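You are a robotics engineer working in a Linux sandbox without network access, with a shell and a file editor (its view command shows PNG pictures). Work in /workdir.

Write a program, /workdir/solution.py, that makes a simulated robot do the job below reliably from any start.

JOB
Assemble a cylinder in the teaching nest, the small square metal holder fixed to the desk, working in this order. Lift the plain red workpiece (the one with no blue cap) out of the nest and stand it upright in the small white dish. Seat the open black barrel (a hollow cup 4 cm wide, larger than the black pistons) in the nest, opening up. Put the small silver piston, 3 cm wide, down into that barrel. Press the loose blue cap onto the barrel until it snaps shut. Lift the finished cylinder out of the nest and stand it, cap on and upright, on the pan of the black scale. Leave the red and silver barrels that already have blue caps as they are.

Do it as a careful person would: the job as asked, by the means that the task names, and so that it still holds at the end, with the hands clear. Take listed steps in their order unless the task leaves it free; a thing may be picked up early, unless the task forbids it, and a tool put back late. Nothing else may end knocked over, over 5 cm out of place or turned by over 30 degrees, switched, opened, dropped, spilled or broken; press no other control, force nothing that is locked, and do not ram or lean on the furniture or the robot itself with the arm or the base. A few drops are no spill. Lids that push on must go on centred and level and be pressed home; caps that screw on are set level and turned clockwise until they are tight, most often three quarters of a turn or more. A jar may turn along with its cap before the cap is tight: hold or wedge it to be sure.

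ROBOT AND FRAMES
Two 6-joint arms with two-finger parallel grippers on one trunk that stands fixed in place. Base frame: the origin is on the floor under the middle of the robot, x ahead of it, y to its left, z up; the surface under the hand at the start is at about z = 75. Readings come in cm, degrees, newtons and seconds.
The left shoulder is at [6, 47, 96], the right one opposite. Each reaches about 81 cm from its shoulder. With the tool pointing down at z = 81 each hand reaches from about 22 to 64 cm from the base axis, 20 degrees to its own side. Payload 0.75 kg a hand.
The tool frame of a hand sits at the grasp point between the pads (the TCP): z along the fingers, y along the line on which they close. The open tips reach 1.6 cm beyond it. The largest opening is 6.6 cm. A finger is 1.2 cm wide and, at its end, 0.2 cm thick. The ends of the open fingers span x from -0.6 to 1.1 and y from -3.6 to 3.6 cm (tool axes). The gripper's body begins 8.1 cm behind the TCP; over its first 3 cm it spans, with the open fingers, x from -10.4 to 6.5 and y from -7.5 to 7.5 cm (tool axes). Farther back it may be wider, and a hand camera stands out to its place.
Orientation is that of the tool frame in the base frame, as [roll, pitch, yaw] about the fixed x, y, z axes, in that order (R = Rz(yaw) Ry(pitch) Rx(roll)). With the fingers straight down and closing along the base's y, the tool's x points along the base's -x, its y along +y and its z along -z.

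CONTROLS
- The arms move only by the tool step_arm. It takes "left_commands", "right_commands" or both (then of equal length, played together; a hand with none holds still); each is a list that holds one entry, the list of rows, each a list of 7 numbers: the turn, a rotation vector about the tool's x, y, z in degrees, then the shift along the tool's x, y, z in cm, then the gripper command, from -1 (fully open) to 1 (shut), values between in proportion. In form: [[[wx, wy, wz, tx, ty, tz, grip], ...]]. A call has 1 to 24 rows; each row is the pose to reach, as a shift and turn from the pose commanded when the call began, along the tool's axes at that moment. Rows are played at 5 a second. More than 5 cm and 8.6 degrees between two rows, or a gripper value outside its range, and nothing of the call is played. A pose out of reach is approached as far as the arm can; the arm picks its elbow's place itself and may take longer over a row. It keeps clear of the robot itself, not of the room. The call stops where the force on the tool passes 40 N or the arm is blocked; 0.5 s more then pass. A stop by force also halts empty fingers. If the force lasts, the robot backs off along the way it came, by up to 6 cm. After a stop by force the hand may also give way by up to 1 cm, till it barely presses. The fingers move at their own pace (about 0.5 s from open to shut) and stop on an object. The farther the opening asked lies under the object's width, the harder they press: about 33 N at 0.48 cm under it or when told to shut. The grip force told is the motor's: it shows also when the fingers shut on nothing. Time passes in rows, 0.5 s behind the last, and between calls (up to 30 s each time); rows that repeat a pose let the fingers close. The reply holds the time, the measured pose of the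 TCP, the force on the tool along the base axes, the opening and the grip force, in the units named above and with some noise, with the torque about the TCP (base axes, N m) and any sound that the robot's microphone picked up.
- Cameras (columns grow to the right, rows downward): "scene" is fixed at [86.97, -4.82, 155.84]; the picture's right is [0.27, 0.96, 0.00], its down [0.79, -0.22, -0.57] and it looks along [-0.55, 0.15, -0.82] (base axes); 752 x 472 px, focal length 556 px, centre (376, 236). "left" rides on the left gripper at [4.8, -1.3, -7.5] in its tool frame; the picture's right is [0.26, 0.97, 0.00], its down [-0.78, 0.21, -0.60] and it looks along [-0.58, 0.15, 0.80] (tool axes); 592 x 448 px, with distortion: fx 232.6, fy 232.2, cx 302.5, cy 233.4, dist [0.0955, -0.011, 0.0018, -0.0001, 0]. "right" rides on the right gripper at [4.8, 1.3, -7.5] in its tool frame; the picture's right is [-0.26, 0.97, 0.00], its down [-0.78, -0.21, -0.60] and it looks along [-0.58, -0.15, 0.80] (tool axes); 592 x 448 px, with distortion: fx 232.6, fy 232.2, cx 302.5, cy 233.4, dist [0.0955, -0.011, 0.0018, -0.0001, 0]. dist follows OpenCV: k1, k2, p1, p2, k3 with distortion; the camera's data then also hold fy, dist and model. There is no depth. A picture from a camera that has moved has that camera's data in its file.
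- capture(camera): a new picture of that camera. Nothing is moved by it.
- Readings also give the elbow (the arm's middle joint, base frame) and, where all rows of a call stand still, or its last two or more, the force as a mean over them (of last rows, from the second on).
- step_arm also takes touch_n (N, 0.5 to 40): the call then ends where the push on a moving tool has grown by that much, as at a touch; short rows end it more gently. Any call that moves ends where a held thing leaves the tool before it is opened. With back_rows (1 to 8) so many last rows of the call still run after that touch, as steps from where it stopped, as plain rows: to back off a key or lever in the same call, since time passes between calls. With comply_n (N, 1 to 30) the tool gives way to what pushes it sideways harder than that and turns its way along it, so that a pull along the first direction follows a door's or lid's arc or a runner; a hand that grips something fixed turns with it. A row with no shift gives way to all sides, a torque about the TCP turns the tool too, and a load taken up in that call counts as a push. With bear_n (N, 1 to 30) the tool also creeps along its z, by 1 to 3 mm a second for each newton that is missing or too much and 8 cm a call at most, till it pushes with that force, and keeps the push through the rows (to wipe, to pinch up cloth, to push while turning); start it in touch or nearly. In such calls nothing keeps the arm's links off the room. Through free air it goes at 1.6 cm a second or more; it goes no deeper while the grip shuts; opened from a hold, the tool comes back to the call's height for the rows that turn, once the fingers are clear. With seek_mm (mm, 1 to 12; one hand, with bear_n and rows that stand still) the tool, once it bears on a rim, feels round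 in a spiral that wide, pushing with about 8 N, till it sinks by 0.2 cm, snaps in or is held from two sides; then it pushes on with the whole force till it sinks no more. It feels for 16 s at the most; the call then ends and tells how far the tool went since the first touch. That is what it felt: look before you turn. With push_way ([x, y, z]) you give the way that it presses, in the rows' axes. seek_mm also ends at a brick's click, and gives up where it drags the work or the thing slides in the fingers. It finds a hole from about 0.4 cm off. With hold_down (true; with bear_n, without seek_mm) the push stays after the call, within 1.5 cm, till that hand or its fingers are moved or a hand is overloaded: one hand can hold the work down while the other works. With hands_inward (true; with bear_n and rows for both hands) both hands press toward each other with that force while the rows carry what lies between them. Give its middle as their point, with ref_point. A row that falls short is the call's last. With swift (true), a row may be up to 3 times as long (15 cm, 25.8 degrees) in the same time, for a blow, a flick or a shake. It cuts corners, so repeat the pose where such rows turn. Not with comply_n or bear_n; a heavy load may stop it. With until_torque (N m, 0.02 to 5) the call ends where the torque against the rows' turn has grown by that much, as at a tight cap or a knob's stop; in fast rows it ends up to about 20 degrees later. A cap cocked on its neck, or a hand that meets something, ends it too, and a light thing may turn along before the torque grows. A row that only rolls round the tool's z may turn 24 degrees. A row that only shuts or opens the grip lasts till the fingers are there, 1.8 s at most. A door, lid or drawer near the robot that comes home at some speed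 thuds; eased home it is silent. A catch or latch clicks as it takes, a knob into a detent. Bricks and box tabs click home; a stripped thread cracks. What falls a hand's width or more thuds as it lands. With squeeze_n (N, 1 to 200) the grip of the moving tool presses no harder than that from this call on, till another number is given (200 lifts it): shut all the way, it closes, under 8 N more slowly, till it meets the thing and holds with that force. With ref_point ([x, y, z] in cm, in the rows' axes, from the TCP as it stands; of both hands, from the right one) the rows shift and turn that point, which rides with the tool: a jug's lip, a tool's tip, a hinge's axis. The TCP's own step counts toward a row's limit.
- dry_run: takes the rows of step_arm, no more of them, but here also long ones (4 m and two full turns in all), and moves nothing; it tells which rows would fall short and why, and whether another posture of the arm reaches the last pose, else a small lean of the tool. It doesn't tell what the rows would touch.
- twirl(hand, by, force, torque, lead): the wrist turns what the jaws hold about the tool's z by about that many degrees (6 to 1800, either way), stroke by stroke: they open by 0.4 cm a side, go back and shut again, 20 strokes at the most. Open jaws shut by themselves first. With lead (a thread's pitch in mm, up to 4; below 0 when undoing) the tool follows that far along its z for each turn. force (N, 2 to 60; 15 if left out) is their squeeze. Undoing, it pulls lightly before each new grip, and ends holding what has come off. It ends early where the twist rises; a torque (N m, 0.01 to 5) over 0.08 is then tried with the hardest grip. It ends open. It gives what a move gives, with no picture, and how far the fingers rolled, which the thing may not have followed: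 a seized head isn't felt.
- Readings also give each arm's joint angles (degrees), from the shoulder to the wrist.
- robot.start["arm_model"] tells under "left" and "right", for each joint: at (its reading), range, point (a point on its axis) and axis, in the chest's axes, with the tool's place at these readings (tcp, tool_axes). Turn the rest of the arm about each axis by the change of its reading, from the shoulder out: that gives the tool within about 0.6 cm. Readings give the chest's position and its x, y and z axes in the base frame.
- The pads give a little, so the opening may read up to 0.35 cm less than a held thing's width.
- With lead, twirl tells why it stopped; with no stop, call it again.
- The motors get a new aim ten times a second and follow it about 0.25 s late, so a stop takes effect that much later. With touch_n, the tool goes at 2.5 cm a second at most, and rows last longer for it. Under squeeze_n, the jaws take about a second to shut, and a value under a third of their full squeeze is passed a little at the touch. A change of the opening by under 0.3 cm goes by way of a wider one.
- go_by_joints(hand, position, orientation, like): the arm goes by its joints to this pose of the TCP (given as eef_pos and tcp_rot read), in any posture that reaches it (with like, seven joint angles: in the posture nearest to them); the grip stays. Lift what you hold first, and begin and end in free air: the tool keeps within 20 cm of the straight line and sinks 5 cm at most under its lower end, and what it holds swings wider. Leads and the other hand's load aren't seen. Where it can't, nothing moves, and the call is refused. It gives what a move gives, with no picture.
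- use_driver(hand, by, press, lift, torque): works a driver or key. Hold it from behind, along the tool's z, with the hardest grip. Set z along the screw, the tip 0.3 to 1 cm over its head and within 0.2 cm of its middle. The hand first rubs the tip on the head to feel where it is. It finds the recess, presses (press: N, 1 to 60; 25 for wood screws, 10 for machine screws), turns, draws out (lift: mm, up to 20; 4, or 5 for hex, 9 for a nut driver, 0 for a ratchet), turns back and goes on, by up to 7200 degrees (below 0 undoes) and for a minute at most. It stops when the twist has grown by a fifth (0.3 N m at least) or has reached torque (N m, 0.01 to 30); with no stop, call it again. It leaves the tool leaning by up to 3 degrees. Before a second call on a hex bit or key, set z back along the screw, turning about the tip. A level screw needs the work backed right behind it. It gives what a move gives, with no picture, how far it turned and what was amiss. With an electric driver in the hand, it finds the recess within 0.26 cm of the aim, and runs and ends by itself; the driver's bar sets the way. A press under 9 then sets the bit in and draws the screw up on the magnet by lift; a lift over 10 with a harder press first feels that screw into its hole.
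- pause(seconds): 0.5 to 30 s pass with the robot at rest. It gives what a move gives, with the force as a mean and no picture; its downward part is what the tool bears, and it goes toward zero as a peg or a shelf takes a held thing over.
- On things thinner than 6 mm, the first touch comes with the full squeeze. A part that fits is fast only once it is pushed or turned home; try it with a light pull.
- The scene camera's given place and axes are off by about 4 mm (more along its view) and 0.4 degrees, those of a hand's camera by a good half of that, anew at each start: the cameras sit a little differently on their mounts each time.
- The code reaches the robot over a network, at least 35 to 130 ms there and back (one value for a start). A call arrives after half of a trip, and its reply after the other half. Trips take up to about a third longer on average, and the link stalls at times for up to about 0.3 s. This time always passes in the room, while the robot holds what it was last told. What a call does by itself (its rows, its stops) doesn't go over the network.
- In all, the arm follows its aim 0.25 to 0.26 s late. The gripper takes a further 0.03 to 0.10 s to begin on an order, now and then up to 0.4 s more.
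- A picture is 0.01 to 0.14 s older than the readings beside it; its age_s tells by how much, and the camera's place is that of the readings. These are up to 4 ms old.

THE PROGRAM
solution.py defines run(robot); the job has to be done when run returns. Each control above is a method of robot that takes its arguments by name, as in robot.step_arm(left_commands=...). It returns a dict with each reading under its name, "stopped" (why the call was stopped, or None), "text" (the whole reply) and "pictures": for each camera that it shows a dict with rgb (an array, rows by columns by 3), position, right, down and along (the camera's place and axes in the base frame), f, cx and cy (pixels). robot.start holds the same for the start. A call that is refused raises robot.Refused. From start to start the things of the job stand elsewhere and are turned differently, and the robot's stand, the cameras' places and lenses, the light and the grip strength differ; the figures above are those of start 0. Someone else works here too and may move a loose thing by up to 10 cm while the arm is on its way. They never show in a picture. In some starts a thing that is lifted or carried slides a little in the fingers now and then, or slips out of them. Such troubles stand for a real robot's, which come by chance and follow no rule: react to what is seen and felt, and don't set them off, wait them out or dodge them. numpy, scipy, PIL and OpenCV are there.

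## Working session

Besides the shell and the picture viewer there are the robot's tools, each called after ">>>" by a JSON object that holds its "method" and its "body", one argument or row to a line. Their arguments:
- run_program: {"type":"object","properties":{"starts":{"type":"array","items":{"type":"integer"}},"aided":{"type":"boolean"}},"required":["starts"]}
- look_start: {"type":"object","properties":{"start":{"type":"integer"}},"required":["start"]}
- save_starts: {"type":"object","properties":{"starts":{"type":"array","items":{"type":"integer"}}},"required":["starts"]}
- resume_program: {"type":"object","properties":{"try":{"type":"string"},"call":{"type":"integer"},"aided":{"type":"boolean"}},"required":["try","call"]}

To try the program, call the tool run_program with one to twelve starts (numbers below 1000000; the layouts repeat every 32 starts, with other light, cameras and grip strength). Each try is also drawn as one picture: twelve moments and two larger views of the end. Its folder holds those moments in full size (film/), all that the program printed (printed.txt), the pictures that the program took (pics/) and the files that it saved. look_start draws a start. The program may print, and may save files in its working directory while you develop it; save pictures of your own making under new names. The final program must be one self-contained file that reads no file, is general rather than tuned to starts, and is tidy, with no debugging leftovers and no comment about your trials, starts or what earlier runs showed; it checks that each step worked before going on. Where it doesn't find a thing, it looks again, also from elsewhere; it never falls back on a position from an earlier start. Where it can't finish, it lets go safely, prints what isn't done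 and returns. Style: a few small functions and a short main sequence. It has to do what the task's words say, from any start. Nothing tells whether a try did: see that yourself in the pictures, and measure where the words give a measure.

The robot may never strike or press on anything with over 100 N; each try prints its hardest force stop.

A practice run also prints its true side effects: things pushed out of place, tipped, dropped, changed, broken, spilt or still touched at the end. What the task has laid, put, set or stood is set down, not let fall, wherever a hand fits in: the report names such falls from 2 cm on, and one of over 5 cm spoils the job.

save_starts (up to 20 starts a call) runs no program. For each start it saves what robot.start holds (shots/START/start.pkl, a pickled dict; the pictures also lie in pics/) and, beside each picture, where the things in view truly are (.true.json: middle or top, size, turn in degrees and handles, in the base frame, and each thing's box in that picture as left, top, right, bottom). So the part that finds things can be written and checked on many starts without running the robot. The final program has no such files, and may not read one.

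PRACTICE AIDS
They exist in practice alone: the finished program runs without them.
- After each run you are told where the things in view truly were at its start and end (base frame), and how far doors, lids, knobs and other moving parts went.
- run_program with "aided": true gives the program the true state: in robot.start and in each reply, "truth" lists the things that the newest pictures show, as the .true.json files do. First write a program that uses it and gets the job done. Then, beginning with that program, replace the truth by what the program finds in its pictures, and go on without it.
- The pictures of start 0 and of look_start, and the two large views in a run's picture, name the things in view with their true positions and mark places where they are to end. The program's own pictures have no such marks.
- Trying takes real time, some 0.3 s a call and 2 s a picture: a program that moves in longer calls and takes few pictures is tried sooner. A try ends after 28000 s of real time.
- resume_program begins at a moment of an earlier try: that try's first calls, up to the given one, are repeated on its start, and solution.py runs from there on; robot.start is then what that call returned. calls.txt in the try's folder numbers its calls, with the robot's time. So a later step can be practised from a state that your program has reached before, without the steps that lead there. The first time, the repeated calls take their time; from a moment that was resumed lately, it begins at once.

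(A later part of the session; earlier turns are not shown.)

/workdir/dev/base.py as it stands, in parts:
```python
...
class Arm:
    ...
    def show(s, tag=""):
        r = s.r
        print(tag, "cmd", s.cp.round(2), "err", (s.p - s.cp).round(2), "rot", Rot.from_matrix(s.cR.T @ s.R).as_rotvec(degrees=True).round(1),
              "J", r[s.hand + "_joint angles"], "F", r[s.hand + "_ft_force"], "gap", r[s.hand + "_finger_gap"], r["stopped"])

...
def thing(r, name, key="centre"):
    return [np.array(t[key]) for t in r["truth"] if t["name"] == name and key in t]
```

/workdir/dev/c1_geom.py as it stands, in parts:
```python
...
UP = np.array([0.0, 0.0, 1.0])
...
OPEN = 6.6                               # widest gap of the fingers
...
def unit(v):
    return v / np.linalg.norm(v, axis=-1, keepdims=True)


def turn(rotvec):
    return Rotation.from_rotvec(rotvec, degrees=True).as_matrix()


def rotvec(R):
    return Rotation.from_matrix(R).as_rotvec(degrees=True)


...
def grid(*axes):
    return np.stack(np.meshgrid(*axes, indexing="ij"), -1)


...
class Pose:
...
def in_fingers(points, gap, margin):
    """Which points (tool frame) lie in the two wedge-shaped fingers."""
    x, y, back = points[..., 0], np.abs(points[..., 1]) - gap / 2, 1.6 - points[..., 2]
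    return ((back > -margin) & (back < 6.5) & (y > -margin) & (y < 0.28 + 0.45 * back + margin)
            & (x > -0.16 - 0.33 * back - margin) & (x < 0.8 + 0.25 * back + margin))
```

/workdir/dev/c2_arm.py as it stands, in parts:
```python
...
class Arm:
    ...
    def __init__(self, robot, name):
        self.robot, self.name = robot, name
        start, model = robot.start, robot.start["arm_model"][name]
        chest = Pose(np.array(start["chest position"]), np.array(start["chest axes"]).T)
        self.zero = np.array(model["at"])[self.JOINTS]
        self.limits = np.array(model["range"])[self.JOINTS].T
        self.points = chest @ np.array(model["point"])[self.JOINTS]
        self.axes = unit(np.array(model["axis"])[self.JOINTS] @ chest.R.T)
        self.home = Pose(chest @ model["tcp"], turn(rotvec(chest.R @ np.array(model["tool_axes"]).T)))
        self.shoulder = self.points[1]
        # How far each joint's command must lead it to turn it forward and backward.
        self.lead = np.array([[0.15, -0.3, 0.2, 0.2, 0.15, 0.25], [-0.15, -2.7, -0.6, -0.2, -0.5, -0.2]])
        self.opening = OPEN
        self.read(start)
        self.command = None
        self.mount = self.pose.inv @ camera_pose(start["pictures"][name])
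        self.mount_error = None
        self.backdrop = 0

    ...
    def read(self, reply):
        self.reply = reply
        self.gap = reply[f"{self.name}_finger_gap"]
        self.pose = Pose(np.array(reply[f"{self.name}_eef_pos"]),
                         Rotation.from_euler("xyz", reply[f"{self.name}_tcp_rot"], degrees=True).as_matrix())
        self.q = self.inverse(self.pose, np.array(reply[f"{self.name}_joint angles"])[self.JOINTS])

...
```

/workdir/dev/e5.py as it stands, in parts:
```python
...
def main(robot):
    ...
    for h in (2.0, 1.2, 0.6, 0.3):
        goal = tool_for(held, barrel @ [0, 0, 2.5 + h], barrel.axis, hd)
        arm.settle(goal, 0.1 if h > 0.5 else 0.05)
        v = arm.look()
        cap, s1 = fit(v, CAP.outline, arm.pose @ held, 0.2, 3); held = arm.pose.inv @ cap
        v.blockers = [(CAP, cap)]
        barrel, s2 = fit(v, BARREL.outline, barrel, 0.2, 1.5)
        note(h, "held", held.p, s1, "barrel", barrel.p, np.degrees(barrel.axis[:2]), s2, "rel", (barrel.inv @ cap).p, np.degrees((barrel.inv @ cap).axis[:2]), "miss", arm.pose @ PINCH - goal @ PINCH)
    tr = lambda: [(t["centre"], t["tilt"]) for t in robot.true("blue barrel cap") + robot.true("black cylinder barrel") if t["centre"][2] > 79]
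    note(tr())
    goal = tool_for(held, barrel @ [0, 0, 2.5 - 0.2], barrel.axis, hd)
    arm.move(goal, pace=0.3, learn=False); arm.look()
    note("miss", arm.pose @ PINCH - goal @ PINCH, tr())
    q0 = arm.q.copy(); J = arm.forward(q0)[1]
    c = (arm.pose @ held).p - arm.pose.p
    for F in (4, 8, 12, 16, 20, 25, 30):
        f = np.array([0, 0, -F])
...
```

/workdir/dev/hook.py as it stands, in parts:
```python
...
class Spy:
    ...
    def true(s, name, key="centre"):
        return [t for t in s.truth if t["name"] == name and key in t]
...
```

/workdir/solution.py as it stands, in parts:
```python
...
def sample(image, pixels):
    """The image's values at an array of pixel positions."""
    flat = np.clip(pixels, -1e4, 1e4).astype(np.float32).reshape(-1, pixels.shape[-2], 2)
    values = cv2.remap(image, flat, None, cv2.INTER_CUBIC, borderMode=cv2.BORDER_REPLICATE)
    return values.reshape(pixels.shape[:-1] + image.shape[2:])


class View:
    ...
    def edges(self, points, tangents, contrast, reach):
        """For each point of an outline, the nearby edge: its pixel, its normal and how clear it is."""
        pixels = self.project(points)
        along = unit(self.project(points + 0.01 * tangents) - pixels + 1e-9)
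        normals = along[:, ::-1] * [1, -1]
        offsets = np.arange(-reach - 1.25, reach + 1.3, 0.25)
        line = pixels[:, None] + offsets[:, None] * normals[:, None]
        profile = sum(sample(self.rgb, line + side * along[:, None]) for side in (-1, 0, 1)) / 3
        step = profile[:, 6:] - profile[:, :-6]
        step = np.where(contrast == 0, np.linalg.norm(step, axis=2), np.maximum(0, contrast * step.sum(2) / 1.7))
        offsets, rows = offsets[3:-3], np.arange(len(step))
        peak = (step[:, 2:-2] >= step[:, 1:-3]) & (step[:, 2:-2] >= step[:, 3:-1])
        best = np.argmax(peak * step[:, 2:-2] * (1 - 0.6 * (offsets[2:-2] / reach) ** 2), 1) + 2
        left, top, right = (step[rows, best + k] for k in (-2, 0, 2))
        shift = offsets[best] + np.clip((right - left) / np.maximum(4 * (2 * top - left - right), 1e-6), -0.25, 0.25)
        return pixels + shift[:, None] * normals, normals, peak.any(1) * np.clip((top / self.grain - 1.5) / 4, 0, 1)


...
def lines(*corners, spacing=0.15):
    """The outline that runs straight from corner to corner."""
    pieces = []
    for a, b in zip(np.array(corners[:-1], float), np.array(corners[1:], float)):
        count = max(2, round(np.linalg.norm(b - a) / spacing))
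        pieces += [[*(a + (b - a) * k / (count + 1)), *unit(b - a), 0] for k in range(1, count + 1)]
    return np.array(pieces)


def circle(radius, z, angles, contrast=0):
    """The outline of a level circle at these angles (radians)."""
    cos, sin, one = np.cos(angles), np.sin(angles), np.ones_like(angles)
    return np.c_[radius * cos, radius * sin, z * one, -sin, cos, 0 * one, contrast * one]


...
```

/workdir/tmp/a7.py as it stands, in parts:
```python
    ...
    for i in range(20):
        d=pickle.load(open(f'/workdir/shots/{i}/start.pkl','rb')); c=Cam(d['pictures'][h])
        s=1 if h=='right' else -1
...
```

View /workdir/tmp/z.png

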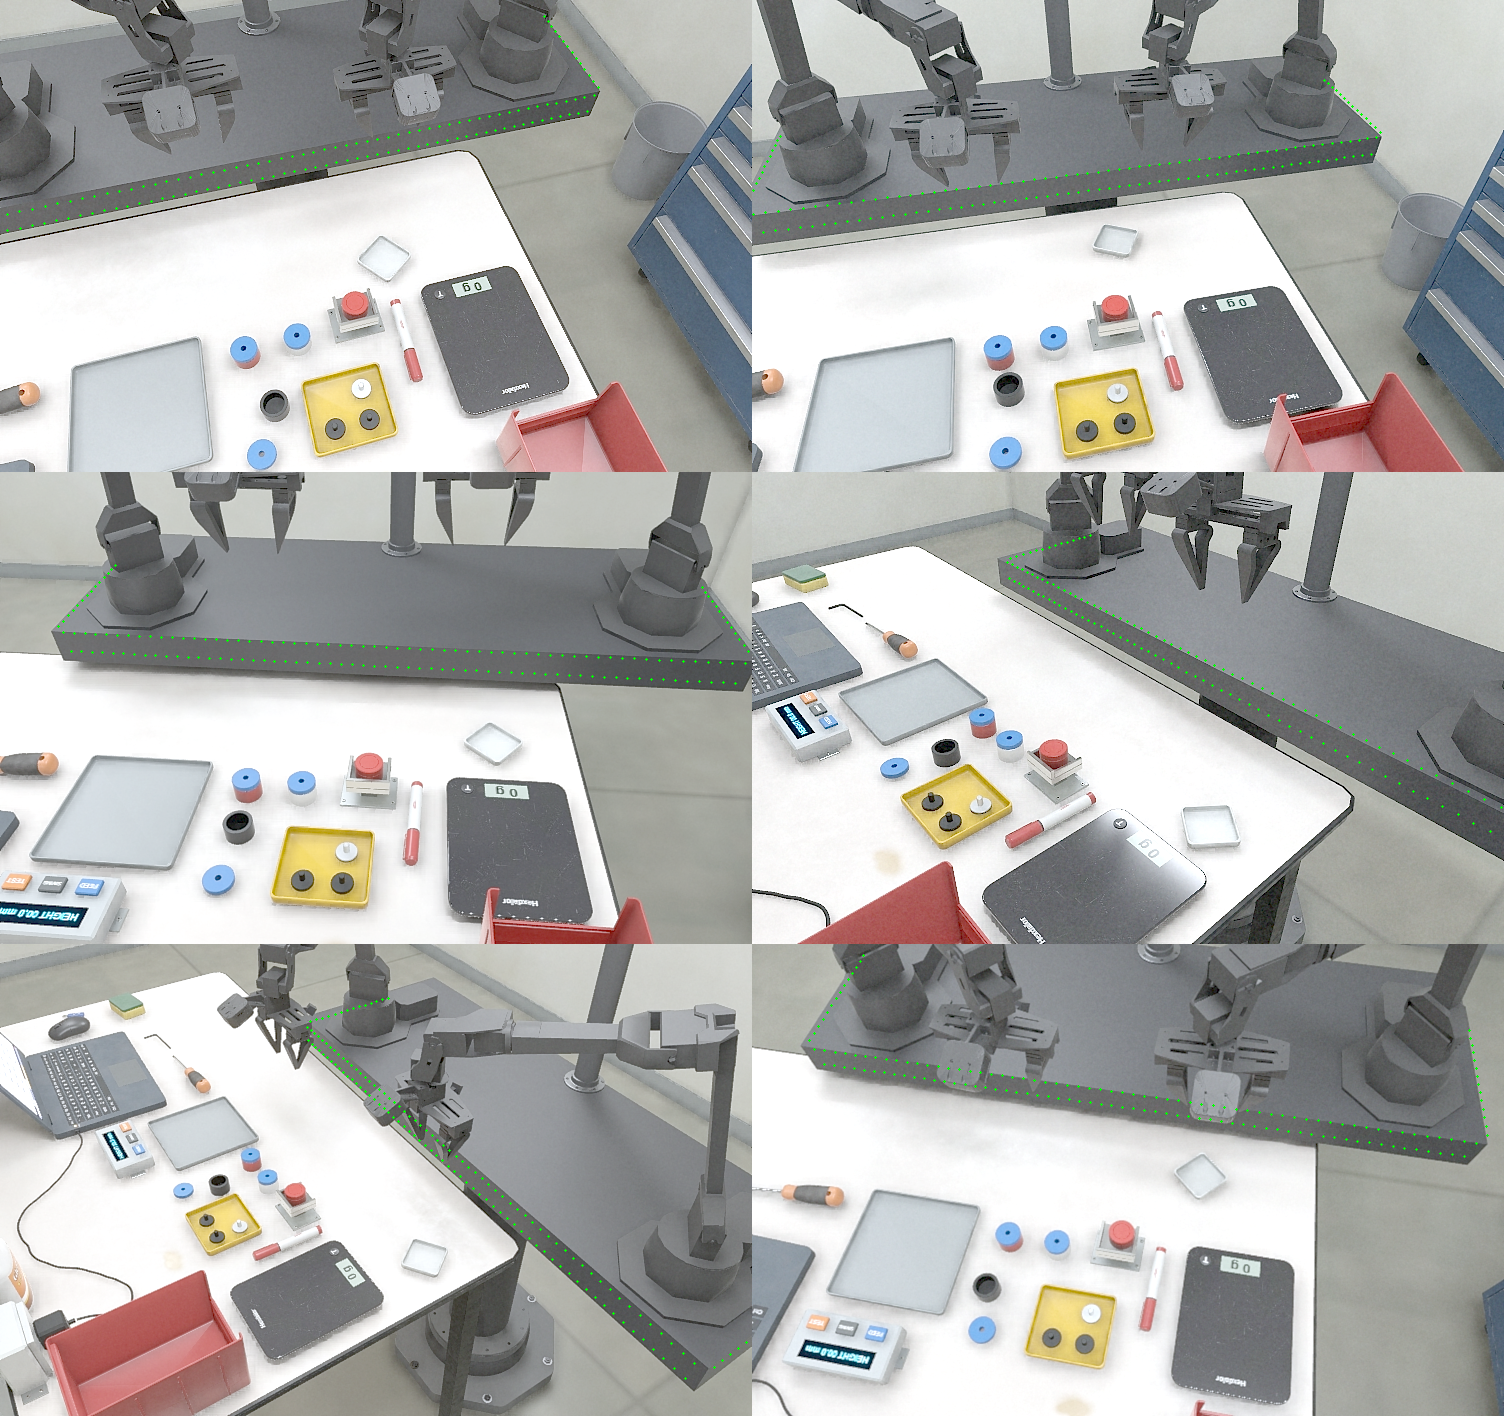

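```bash
cd /workdir
mkdir -p dev/old; cp dev/c3_view.py dev/c2_arm.py dev/old/
cat > dev/c3_view.py <<'E'


# ---------------------------------------------------------------- pictures

def camera_pose(picture):
    return Pose(np.array(picture["position"], float),
                turn(rotvec(np.column_stack([picture[k] for k in ("right", "down", "along")]))))


def sample(image, pixels):
    """The image's values at an array of pixel positions."""
    flat = np.clip(pixels, -1e4, 1e4).astype(np.float32).reshape(-1, pixels.shape[-2], 2)
    values = cv2.remap(image, flat, None, cv2.INTER_CUBIC, borderMode=cv2.BORDER_REPLICATE)
    return values.reshape(pixels.shape[:-1] + image.shape[2:])


class View:
    """A picture with its camera's model and with what stands in the way."""

    def __init__(self, picture, pose=None, tool=None, gap=OPEN):
        self.picture, self.pose, self.tool, self.gap = picture, pose or camera_pose(picture), tool, gap
        rgb = picture["rgb"].astype(np.float32)
        grey = rgb.min(2)
        low, high = np.percentile(grey, [85, 97])
        self.rgb = rgb / rgb[(grey >= low) & (grey <= high)].mean(0)      # the desk is white
        self.light = self.rgb ** 2.2
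        self.grain = 0.004 + np.median(np.linalg.norm(np.diff(cv2.blur(self.rgb, (1, 3)), axis=1), axis=2))
        self.free = np.pad(np.ones(np.array(grey.shape) - 6, np.float32), 3)

    def project(self, points):
        c, q = self.picture, self.pose.inv @ points
        x, y = np.moveaxis(np.clip(q[..., :2] / np.maximum(q[..., 2:], 0.01), -2, 2), -1, 0)
        k1, k2, p1, p2, k3 = c.get("dist", np.zeros(5))
        r2 = x * x + y * y
        gain = 1 + r2 * (k1 + r2 * (k2 + r2 * k3))
        return np.stack([(x * gain + 2 * p1 * x * y + p2 * (r2 + 2 * x * x)) * c["f"] + c["cx"],
                         (y * gain + p1 * (r2 + 2 * y * y) + 2 * p2 * x * y) * c.get("fy", c["f"]) + c["cy"]], -1)

    def cover(self, part, pose):
        """Leave out the piece of the picture that this part fills."""
        rings = [circle(radius + 0.15, z)[:, :3] for radius, *ends in part.bodies for z in ends]
        cv2.fillConvexPoly(self.free, cv2.convexHull(self.project(pose @ np.vstack(rings)).astype(np.int32)), 0)
        return self

    def shows(self, points):
        """Which points lie in the free part of the picture and not behind the fingers."""
        shown = sample(self.free, self.project(points)) > 0.5
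        if self.tool is not None:
            eye = self.tool.inv @ self.pose.p
            rays = self.tool.inv @ points - eye
            for z in np.arange(-4.5, 1.65, 0.2):
                reach = (z - eye[2]) / np.maximum(rays[..., 2:], 0.01)
                shown &= ~(in_fingers(eye + reach * rays, self.gap, 0.1) & (reach[..., 0] < 0.97))
        return shown

    def edges(self, points, tangents, contrast, reach):
        """For each point of an outline, the nearby edge: its pixel, its normal and how clear it is."""
        pixels = self.project(points)
        along = unit(self.project(points + 0.01 * tangents) - pixels + 1e-9)
        normals = along[:, ::-1] * [1, -1]
        offsets = np.arange(-reach - 1.75, reach + 1.8, 0.25)
        line = pixels[:, None] + offsets[:, None] * normals[:, None]
        offsets = offsets[3:-3]

        def steps(image):
            profile = sum(sample(image, line + side * along[:, None]) for side in (-1, 0, 1)) / 3
            step = profile[:, 6:] - profile[:, :-6]
            return np.where(contrast == 0, np.linalg.norm(step, axis=2), np.maximum(0, contrast * step.sum(2) / 1.7))

        # Only in linear light does an edge lie at the same place whatever is behind it.
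        top = steps(self.light)
        left, right = np.roll(top, 2, 1), np.roll(top, -2, 1)
        places = offsets + (right - left) / np.maximum(4 * (2 * top - left - right), 1e-9)
        peak = (np.abs(places - offsets) < 0.2) & (top > left) & (np.abs(offsets) <= reach)
        strength = peak * steps(self.rgb) / self.grain
        best = np.arange(len(points)), np.argmax(strength * (1 - 0.6 * (offsets / reach) ** 2), 1)
        shift = np.clip(places[best], -reach, reach)
        return pixels + shift[:, None] * normals, normals, np.clip((strength[best] - 1.5) / 4, 0, 1)


def fit(view, outline, pose, shift=3.0, tilt=6.0, reaches=(5, 3.5, 2.5, 1.5, 1.5)):
    """Fit outline(eye) to the picture's edges, starting from pose, which is good to about shift
    and tilt. Returns the pose and the share of the outline that lies on an edge."""
    guess, doubt = pose, np.r_[np.broadcast_to(shift, 3), np.broadcast_to(tilt, 3)]
    for reach in reaches:
        marks = outline(pose.inv @ view.pose.p)
        shown = view.shows(pose @ marks[:, :3])
        if shown.mean() < 0.25:
            return pose, 0.0
        local, tangents, contrast = np.split(marks[shown], [3, 6], axis=1)
        found, normals, trust = view.edges(pose @ local, tangents @ pose.R.T, contrast, reach)

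        def misses(p):
            return ((view.project(p @ local) - found) * normals).sum(1)

        def nudged(d):
            return Pose(pose.p + d[:3], turn(d[3:]) @ pose.R)

        slope = np.array([(misses(nudged(d)) - misses(pose)) / 0.01 for d in 0.01 * np.eye(6)]).T
        for _ in range(4):
            miss = misses(pose)
            weight = trust / (1 + (miss / (0.25 * reach)) ** 2) / (0.6 * reach) ** 2
            drift = np.r_[pose.p - guess.p, rotvec(pose.R @ guess.R.T)]
            pose = nudged(-np.linalg.solve(slope.T @ (slope * weight[:, None]) + np.diag(doubt ** -2.0),
                                           slope.T @ (weight * miss) + drift / doubt ** 2))
    return pose, np.mean(np.sqrt(trust) / (1 + (misses(pose) / 0.6) ** 4))


# An outline has a row for each of its points: place, tangent, and +1 or -1 where it is
# known that the picture is lighter or darker on its left.

def lines(*corners, spacing=0.15, contrast=0):
    """The outline that runs straight from corner to corner."""
    rows = []
    for a, b in zip(np.array(corners[:-1], float), np.array(corners[1:], float)):
        count = max(2, round(np.linalg.norm(b - a) / spacing))
        rows += [[*(a + (b - a) * k / (count + 1)), *unit(b - a), contrast] for k in range(1, count + 1)]
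    return np.array(rows)


def circle(radius, z, angles=np.radians(np.arange(0, 360, 3)), contrast=0):
    """The outline of a level circle at these angles (radians)."""
    cos, sin, one = np.cos(angles), np.sin(angles), np.ones_like(angles)
    return np.c_[radius * cos, radius * sin, z * one, -sin, cos, 0 * one, contrast * one]


def rectangle(x, y, z, corner, **options):
    """The straight sides of a level rectangle with these half widths and round corners."""
    sides = [[corner - x, -y, z], [x - corner, -y, z]], [[x, corner - y, z], [x, y - corner, z]]
    return np.vstack([lines(*np.array(side) * [flip, flip, 1], **options) for side in sides for flip in (1, -1)])
E
cat > dev/c4_things.py <<'E'


# ---------------------------------------------------------------- things

@dataclass(eq=False)
class Thing:
    """Something on the desk. Its pose is that of the middle of its underside, with z upward."""
    name: str
    colour: str
    face: np.ndarray        # the level outline by which it is spotted
    yaws: tuple = (0,)      # the turns in which it is looked for
    seat: float = 0.0       # height at which it bears what is put on it
    bodies: tuple = ()      # of a round part, its stacked cylinders: radius, from, to
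    rims: tuple = ()        # and its circular edges: radius, height, arc (0 far, 180 near), contrast
    width: float = 4.0      # where it is gripped
    pinch: float = 1.9      # height at which it is gripped

    def outline(self, eye):
        """The edges that show from the point eye."""
        far, distance, pieces = np.arctan2(-eye[1], -eye[0]), np.hypot(eye[0], eye[1]), []
        for radius, z, first, last, contrast in self.rims:
            arc = np.radians(np.arange(first + 2, last, 5 / np.sqrt(radius)))
            pieces.append(circle(radius, z, far + np.r_[arc, -arc], contrast))
        for radius, low, high in self.bodies:
            for side in (-1, 1) if high - low > 0.5 and distance > 2 * radius else ():
                a = far + side * np.arccos(-radius / distance)
                x, y = radius * np.cos(a), radius * np.sin(a)
                pieces.append(lines([x, y, low + 0.05], [x, y, high - 0.05], spacing=0.12))
        return np.vstack(pieces or [self.face])


WORKPIECE = Thing("red workpiece", "red", circle(2.0, 2.5), bodies=[(2.0, 0, 2.5)], rims=[
    (1.94, 2.5, 0, 85, 0), (2.0, 2.4, 115, 180, 0), (2.0, 0.12, 110, 180, 0), (1.255, 2.5, 0, 180, 0)])
BARREL = Thing("black barrel", "black", circle(2.0, 2.5), seat=2.5, bodies=[(2.0, 0, 2.5)], rims=[
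    (2.01, 2.49, 0, 180, 0), (1.55, 2.5, 0, 180, 0), (2.0, 0.1, 110, 180, 0)])
PISTON = Thing("silver piston", "silver", circle(1.42, 0.57), width=0.8, pinch=1.65,
               bodies=[(1.47, 0, 0.6), (0.4, 0.6, 2.0)], rims=[
    (1.395, 0.56, 18, 75, 0), (1.465, 0.53, 120, 180, 0), (1.48, 0.385, 100, 180, 1),
    (1.48, 0.235, 100, 180, -1), (1.465, 0.055, 110, 180, 0), (0.32, 2.0, 0, 180, 0)])
CAP = Thing("loose blue cap", "blue", circle(1.97, 1.1), width=3.95, pinch=1.15, bodies=[(2.0, 0.3, 1.1)], rims=[
    (1.955, 1.1, 0, 180, 0), (0.44, 1.1, 0, 180, 0), (2.0, 0.33, 110, 180, 0)])
CYLINDER = Thing("finished cylinder", "blue", circle(1.97, 3.3), bodies=[(2.0, 0, 3.3)], rims=[
    (1.955, 3.3, 0, 180, 0), (0.44, 3.3, 0, 180, 0), (2.0, 2.52, 110, 180, 0), (2.0, 0.1, 110, 180, 0)])
DISH = Thing("white dish", "silver", np.vstack([rectangle(3.2, 3.2, 1.0, 0.5, contrast=-1), rectangle(3.46, 3.46, 1.0, 0.7)]),
             range(0, 90, 6), seat=0.4)
NEST = Thing("nest", "any", np.vstack([lines([-2.5, -w, 4.95], [w, -w, 4.95], [w, w, 4.95], [-2.5, w, 4.95])
                                       for w in (2.57, 2.93)]), range(0, 360, 6), seat=3.8)
SCALE = Thing("scale", "black", rectangle(11, 8.5, 1.8, 2.0, spacing=0.4), range(0, 180, 4), seat=1.8)


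def colour_map(rgb, colour):
    """How much each pixel has that colour, from 0 to 1."""
    r, g, b = np.moveaxis(rgb, -1, 0)
    most, least = rgb.max(-1), rgb.min(-1)
    value = {"red": lambda: ((r - np.maximum(g, b)) / (r + 0.1) - 0.2) / 0.2,
             "blue": lambda: ((b - r) / (b + 0.1) - 0.2) / 0.15,
             "black": lambda: np.minimum((0.5 - most) / 0.2, (0.16 - most + least) / 0.06),
             "silver": lambda: np.minimum((least - 0.25) / 0.15, (0.3 - (most - least) / (most + 0.1)) / 0.12),
             "any": lambda: np.ones_like(r)}
    return np.clip(value[colour](), 0, 1)


def plan_view(view, z, middle, reach, cell):
    """The picture as seen from above, on the level z: its points, their colours, and which show."""
    steps = np.arange(-reach, reach, cell)
    points = grid(middle[0] + steps, middle[1] + steps, [z])[:, :, 0]
    return points, sample(view.rgb, view.project(points)), view.shows(points).astype(np.float32)


def likeness(rgb, shown, thing, cell):
    """For each yaw and each place in a plan view, how well the thing's face fits in outline and colour."""
    smooth = cv2.GaussianBlur(rgb, (0, 0), 0.8)
    dx, dy = np.gradient(smooth, axis=(0, 1))
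    xx, yy, xy = (dx * dx).sum(2), (dy * dy).sum(2), (dx * dy).sum(2)
    size = xx + yy + (0.04 * (0.3 + smooth.mean(2))) ** 2
    colour = colour_map(rgb, thing.colour)
    half = int(np.linalg.norm(thing.face[:, :2], axis=1).max() / cell) + 2

    def summed(image, kernel):
        return cv2.filter2D(image * shown, -1, kernel, borderType=cv2.BORDER_CONSTANT)

    for yaw in thing.yaws:
        R = turn([0, 0, yaw])
        cells = np.round((thing.face[:, :3] @ R.T)[:, :2] / cell).astype(np.int32) + half
        tx, ty, _ = (thing.face[:, 3:6] @ R.T).T
        kernels = np.zeros((4, 2 * half + 1, 2 * half + 1), np.float32)
        for kernel, weights in zip(kernels, (ty * ty - tx * tx, -2 * tx * ty, 1)):
            np.add.at(kernel, tuple(cells.T), weights / len(cells))
        inside = cv2.erode(cv2.fillConvexPoly(kernels[3], cv2.convexHull(cells[:, ::-1].copy()), 1), np.ones((3, 3)))
        inside /= inside.sum()
        edge = summed((xx - yy) / size, kernels[0]) + summed(2 * xy / size, kernels[1])
        yield edge / np.maximum(summed(1, kernels[2]), 0.6) * summed(colour, inside) / np.maximum(summed(1, inside), 0.3)


def spot(view, thing, levels, middle, reach, count):
    """Places within reach of middle where the thing may stand on one of the levels: (score, pose), best first."""
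    radius, height = np.linalg.norm(thing.face[:, :2], axis=1).max(), thing.face[0, 2]
    cell, places = max(0.125, radius / 35), []
    for level in levels:
        points, rgb, shown = plan_view(view, level + height, middle, reach + radius, cell)
        scores = np.array(list(likeness(rgb, shown, thing, cell)))
        best = scores.max(0) * (np.linalg.norm(points[..., :2] - middle[:2], axis=-1) < reach)
        for i, j in np.argwhere((best == cv2.dilate(best, np.ones((15, 15)))) & (best > 0.1)):
            yaw = thing.yaws[np.argmax(scores[:, i, j])]
            places.append((best[i, j], Pose(points[i, j] - height * UP, turn([0, 0, yaw]))))
    return sorted(places, key=lambda place: -place[0])[:count]
E
cat > dev/load.py <<'E'
import glob, pickle, json, sys, time
def note(*a): pass
for _f in sorted(glob.glob('/workdir/dev/c[0-9]_*.py')): exec(compile(open(_f).read(), _f, 'exec'))
np.set_printoptions(suppress=True, linewidth=200, precision=2)
def start(i): return pickle.load(open(f'/workdir/shots/{i}/start.pkl', 'rb'))
def things(i):
    out = []
    for c in ['scene', 'left', 'right']: out += json.load(open(f'/workdir/shots/{i}/pics/000_{c}.true.json'))['things']
    return out
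def truth(i):
    out = {}
    for t in things(i):
        n = t['name'] + ('' if 'centre' in t else ' top')
        if n == 'blue barrel cap' and t['centre'][2] > 76.5: n = 'capped'
        out[n] = t
    return out
def log(run): return pickle.load(open(glob.glob(f'/workdir/runs/{run}*/log.pkl')[0], 'rb'))
def draw(view, items, box=None, k=3, gamma=0.8, size=70, text=None):
    """items: list of (outline, pose)"""
    pts = [view.project((pose @ o(pose.inv @ view.pose.p)[:, :3])[view.shows(pose @ o(pose.inv @ view.pose.p)[:, :3])]) for o, pose in items]
    c = view.project(items[0][1] @ items[0][0](np.array([9., 0, 9]))[:, :3].mean(0)) if box is None else np.array(box)
    x, y = np.clip(c - size, -390, 500).astype(int)
    im = cv2.copyMakeBorder(view.picture['rgb'], 400, 600, 400, 600, 0)[y + 400:y + 400 + 2 * size, x + 400:x + 400 + 2 * size, ::-1]
    im = cv2.resize((255 * (im / 255) ** gamma).astype('uint8'), None, fx=k, fy=k, interpolation=cv2.INTER_CUBIC)
    for P, col in zip(pts, [(0, 255, 0), (255, 0, 255), (0, 255, 255)] * 3):
        for q in P: cv2.circle(im, tuple((((q - [x, y] + .5) * k - .5) * 16).round().astype(int)), 12, col, -1, cv2.LINE_AA, 4)
    if text: cv2.putText(im, text, (3, 16), 0, 0.55, (0, 0, 255), 2)
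    return im
def sheet(ims, cols, path='/workdir/tmp/z.png'):
    ims = list(ims) + [np.zeros_like(ims[0])] * (-len(ims) % cols)
    cv2.imwrite(path, np.vstack([np.hstack(ims[k:k + cols]) for k in range(0, len(ims), cols)]))
def views(L, name, err=(0, 0, 0)):
    """index -> View of hand camera, tool pose from the camera pose (no skew)"""
    s = L[0]['r']; gap = OPEN; out = {}
    mount = Pose(np.array(s[name + '_eef_pos']), Rotation.from_euler('xyz', s[name + '_tcp_rot'], degrees=True).as_matrix()).inv @ camera_pose(s['pictures'][name])
    for i, l in enumerate(L):
        gap = l['r'].get(name + '_finger_gap', gap)
        if l['call'] == 'capture' and l['kw']['camera'] == name:
            pic = l['r']['pictures'][name]; tool = camera_pose(pic) @ mount.inv
            v = View(pic, tool @ (mount + np.array(err)), tool, gap); v.truth = l['r'].get('truth')
            out[i] = v
    return out
E
cat > tmp/d1.py <<'E'
exec(open('dev/load.py').read())
M=np.array([50.,-2,75])
for i in map(int,sys.argv[1:]):
    v=View(start(i)['pictures']['scene']); t=truth(i); out=f'{i:2d}'
    N=np.array(t['teaching nest on the desk top']['top'])
    for th,name,lv in ((WORKPIECE,'red workpiece',78.8),(BARREL,'black cylinder barrel',75),(PISTON,'silver piston',75.3),(DISH,'white weighing dish',75),(SCALE,'parts scale',75)):
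        t0=time.time(); c=spot(v,th,[lv],M,38,4)
        f=[(s,)+fit(v,th.outline,p,[1,1,.3],[1,1,5],(2.5,1.5,1.5)) for s,p in c]
        ok=[np.linalg.norm(p.p[:2]-t[name]['centre'][:2]) for s,p,sh in f]
        good=[(s,sh,d) for (s,p,sh),d in zip(f,ok) if d<2.5] or [(0,0,9)]
        bad=max([(s*sh,s,sh) for (s,p,sh),d in zip(f,ok) if d>=2.5] or [(0,0,0)])
        out+=f' | {th.name[-6:]} {good[0][0]:.2f}/{good[0][1]:.2f} d{good[0][2]:.1f} x{bad[1]:.2f}/{bad[2]:.2f}'
    print(out,f'{time.time()-t0:.1f}s')
E
python3 tmp/d1.py $(seq 0 19)
```

```text
 0 | kpiece 0.90/0.75 d1.0 x0.22/0.32 | barrel 0.89/0.98 d1.1 x0.43/0.34 | piston 0.97/0.61 d1.1 x0.53/0.45 | e dish 0.80/0.65 d1.0 x0.36/0.38 | scale 0.93/0.97 d1.0 x0.00/0.00 0.8sTraceback (most recent call last):
  File "/workdir/tmp/d1.py", line 9, in <module>
    ok=[np.linalg.norm(p.p[:2]-t[name]['centre'][:2]) for s,p,sh in f]
                               ~^^^^^^
KeyError: 'parts scale'
```

```bash
cd /workdir; python3 - <<'E'
s=open('dev/load.py').read()
s=s.replace("        out[n] = t\n    return out","""        out[n] = t
    if 'teaching nest on the desk top' in out:
        N = np.array(out['teaching nest on the desk top']['top'])
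        for n, d in (('parts scale', (8.5, 19.5, -2.9)), ('silver piston', (11.2, -2, -2.4)), ('blue barrel cap', (16.5, -17.5, -3.25))):
            out.setdefault(n, dict(centre=(N + d).tolist()))
    return out""")
open('dev/load.py','w').write(s)
E
python3 tmp/d1.py $(seq 0 19)
```

```text
 0 | kpiece 0.90/0.75 d1.0 x0.22/0.32 | barrel 0.89/0.98 d1.1 x0.43/0.34 | piston 0.97/0.61 d1.1 x0.53/0.45 | e dish 0.80/0.65 d1.0 x0.36/0.38 | scale 0.93/0.97 d1.0 x0.00/0.00 1.0s
 1 | kpiece 0.86/0.71 d0.7 x0.41/0.36 | barrel 0.72/0.76 d1.1 x0.39/0.39 | piston 0.79/0.72 d1.0 x0.54/0.40 | e dish 0.76/0.71 d0.7 x0.44/0.37 | scale 0.91/0.93 d0.3 x0.20/0.89 1.1s
 2 | kpiece 0.86/0.78 d1.3 x0.30/0.35 | barrel 0.84/0.87 d1.1 x0.40/0.40 | piston 0.97/0.67 d1.3 x0.56/0.59 | e dish 0.70/0.63 d1.7 x0.44/0.40 | scale 0.87/0.97 d1.1 x0.52/0.65 1.0s
 3 | kpiece 0.86/0.69 d0.4 x0.46/0.39 | barrel 0.66/0.84 d0.1 x0.60/0.46 | piston 0.83/0.71 d0.2 x0.63/0.45 | e dish 0.74/0.62 d0.4 x0.41/0.34 | scale 0.92/0.89 d0.5 x0.66/0.84 0.9s
 4 | kpiece 0.91/0.66 d1.2 x0.42/0.35 | barrel 0.86/0.86 d1.5 x0.58/0.54 | piston 0.75/0.75 d1.3 x0.44/0.52 | e dish 0.78/0.65 d1.1 x0.43/0.49 | scale 0.00/0.00 d9.0 x0.70/0.76 0.9s
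 5 | kpiece 0.89/0.63 d0.4 x0.32/0.25 | barrel 0.77/0.90 d0.3 x0.35/0.41 | piston 0.83/0.73 d0.4 x0.55/0.52 | e dish 0.83/0.68 d0.3 x0.46/0.48 | scale 0.82/0.97 d0.5 x0.27/0.40 1.1s
 6 | kpiece 0.86/0.75 d1.0 x0.35/0.40 | barrel 0.81/0.84 d1.4 x0.42/0.42 | piston 0.83/0.75 d1.3 x0.55/0.46 | e dish 0.64/0.64 d0.9 x0.47/0.40 | scale 0.51/0.86 d0.6 x0.58/0.81 0.8s
 7 | kpiece 0.92/0.83 d0.2 x0.26/0.38 | barrel 0.83/0.90 d0.3 x0.39/0.36 | piston 0.96/0.71 d0.2 x0.68/0.40 | e dish 0.74/0.71 d0.3 x0.41/0.52 | scale 0.93/0.99 d0.7 x0.17/0.33 0.8s
 8 | kpiece 0.82/0.79 d0.4 x0.24/0.38 | barrel 0.81/0.92 d0.3 x0.39/0.31 | piston 0.96/0.72 d0.2 x0.56/0.43 | e dish 0.73/0.65 d0.7 x0.46/0.32 | scale 0.91/1.00 d0.4 x0.74/0.80 1.0s
 9 | kpiece 0.85/0.64 d0.9 x0.38/0.43 | barrel 0.81/0.92 d1.1 x0.38/0.30 | piston 0.94/0.70 d0.9 x0.63/0.47 | e dish 0.82/0.63 d0.9 x0.43/0.50 | scale 0.91/0.97 d1.1 x0.15/0.49 0.9s
10 | kpiece 0.85/0.57 d1.2 x0.36/0.44 | barrel 0.84/0.81 d1.5 x0.41/0.33 | piston 0.81/0.66 d1.4 x0.58/0.47 | e dish 0.84/0.61 d1.3 x0.44/0.31 | scale 0.91/0.93 d0.6 x0.58/0.73 1.1s
11 | kpiece 0.77/0.68 d0.2 x0.31/0.27 | barrel 0.77/0.89 d0.1 x0.38/0.35 | piston 0.97/0.72 d0.2 x0.51/0.55 | e dish 0.82/0.68 d0.4 x0.71/0.61 | scale 0.89/0.95 d0.3 x0.32/0.54 0.8s
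12 | kpiece 0.77/0.70 d0.8 x0.28/0.33 | barrel 0.77/0.79 d0.7 x0.51/0.39 | piston 0.85/0.74 d0.8 x0.51/0.50 | e dish 0.56/0.51 d0.7 x0.46/0.45 | scale 0.81/0.94 d0.9 x0.23/0.49 0.9s
13 | kpiece 0.87/0.66 d0.5 x0.30/0.42 | barrel 0.74/0.88 d0.4 x0.42/0.44 | piston 0.96/0.70 d0.3 x0.53/0.45 | e dish 0.71/0.70 d0.7 x0.42/0.38 | scale 0.83/0.91 d0.6 x0.25/0.50 1.0s
14 | kpiece 0.90/0.79 d1.1 x0.21/0.52 | barrel 0.81/0.90 d1.0 x0.42/0.41 | piston 0.97/0.67 d1.0 x0.50/0.44 | e dish 0.76/0.69 d1.2 x0.48/0.42 | scale 0.91/0.95 d0.7 x0.71/0.68 1.3s
15 | kpiece 0.87/0.79 d0.4 x0.39/0.41 | barrel 0.79/0.94 d0.3 x0.42/0.44 | piston 0.97/0.69 d0.2 x0.53/0.50 | e dish 0.81/0.72 d0.2 x0.46/0.36 | scale 0.85/0.81 d0.5 x0.63/0.74 1.1s
16 | kpiece 0.86/0.68 d0.9 x0.41/0.29 | barrel 0.77/0.93 d0.9 x0.43/0.39 | piston 0.95/0.70 d0.9 x0.55/0.48 | e dish 0.81/0.63 d1.0 x0.47/0.33 | scale 0.82/0.92 d0.4 x0.22/0.51 1.1s
17 | kpiece 0.84/0.64 d0.5 x0.29/0.36 | barrel 0.75/0.93 d0.6 x0.31/0.49 | piston 0.86/0.74 d0.6 x0.62/0.51 | e dish 0.73/0.68 d0.8 x0.44/0.36 | scale 0.87/0.99 d0.6 x0.19/0.39 1.1s
18 | kpiece 0.87/0.56 d0.7 x0.37/0.29 | barrel 0.86/0.54 d0.1 x0.38/0.47 | piston 0.98/0.62 d0.8 x0.53/0.52 | e dish 0.77/0.67 d0.7 x0.41/0.33 | scale 0.92/0.99 d0.6 x0.41/0.64 1.4s
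19 | kpiece 0.87/0.71 d0.5 x0.10/0.32 | barrel 0.82/0.91 d0.6 x0.41/0.40 | piston 0.97/0.58 d0.5 x0.52/0.49 | e dish 0.77/0.69 d0.5 x0.43/0.29 | scale 0.92/0.94 d0.5 x0.68/0.79 1.0s
```

```bash
cd /workdir; cat > tmp/d2.py <<'E'
exec(open('dev/load.py').read())
M=np.array([50.,-2,75]); ims=[]
for i,th in ((4,SCALE),(6,SCALE),(8,SCALE),(19,SCALE),(11,DISH),(12,DISH)):
    v=View(start(i)['pictures']['scene']); im=v.picture['rgb'][...,::-1].copy()
    for (s,p),col in zip(spot(v,th,[75],M,38,3),[(0,255,0),(255,0,255),(0,255,255)]):
        for q in v.project(p@th.face[::2,:3]): cv2.circle(im,tuple(q.round().astype(int)),1,col,-1)
        cv2.putText(im,f'{s:.2f}',tuple(v.project(p.p).astype(int)),0,0.5,col,1)
    ims.append(im)
sheet(ims,2)
E
python3 tmp/d2.py
```

```text
(no output)
```

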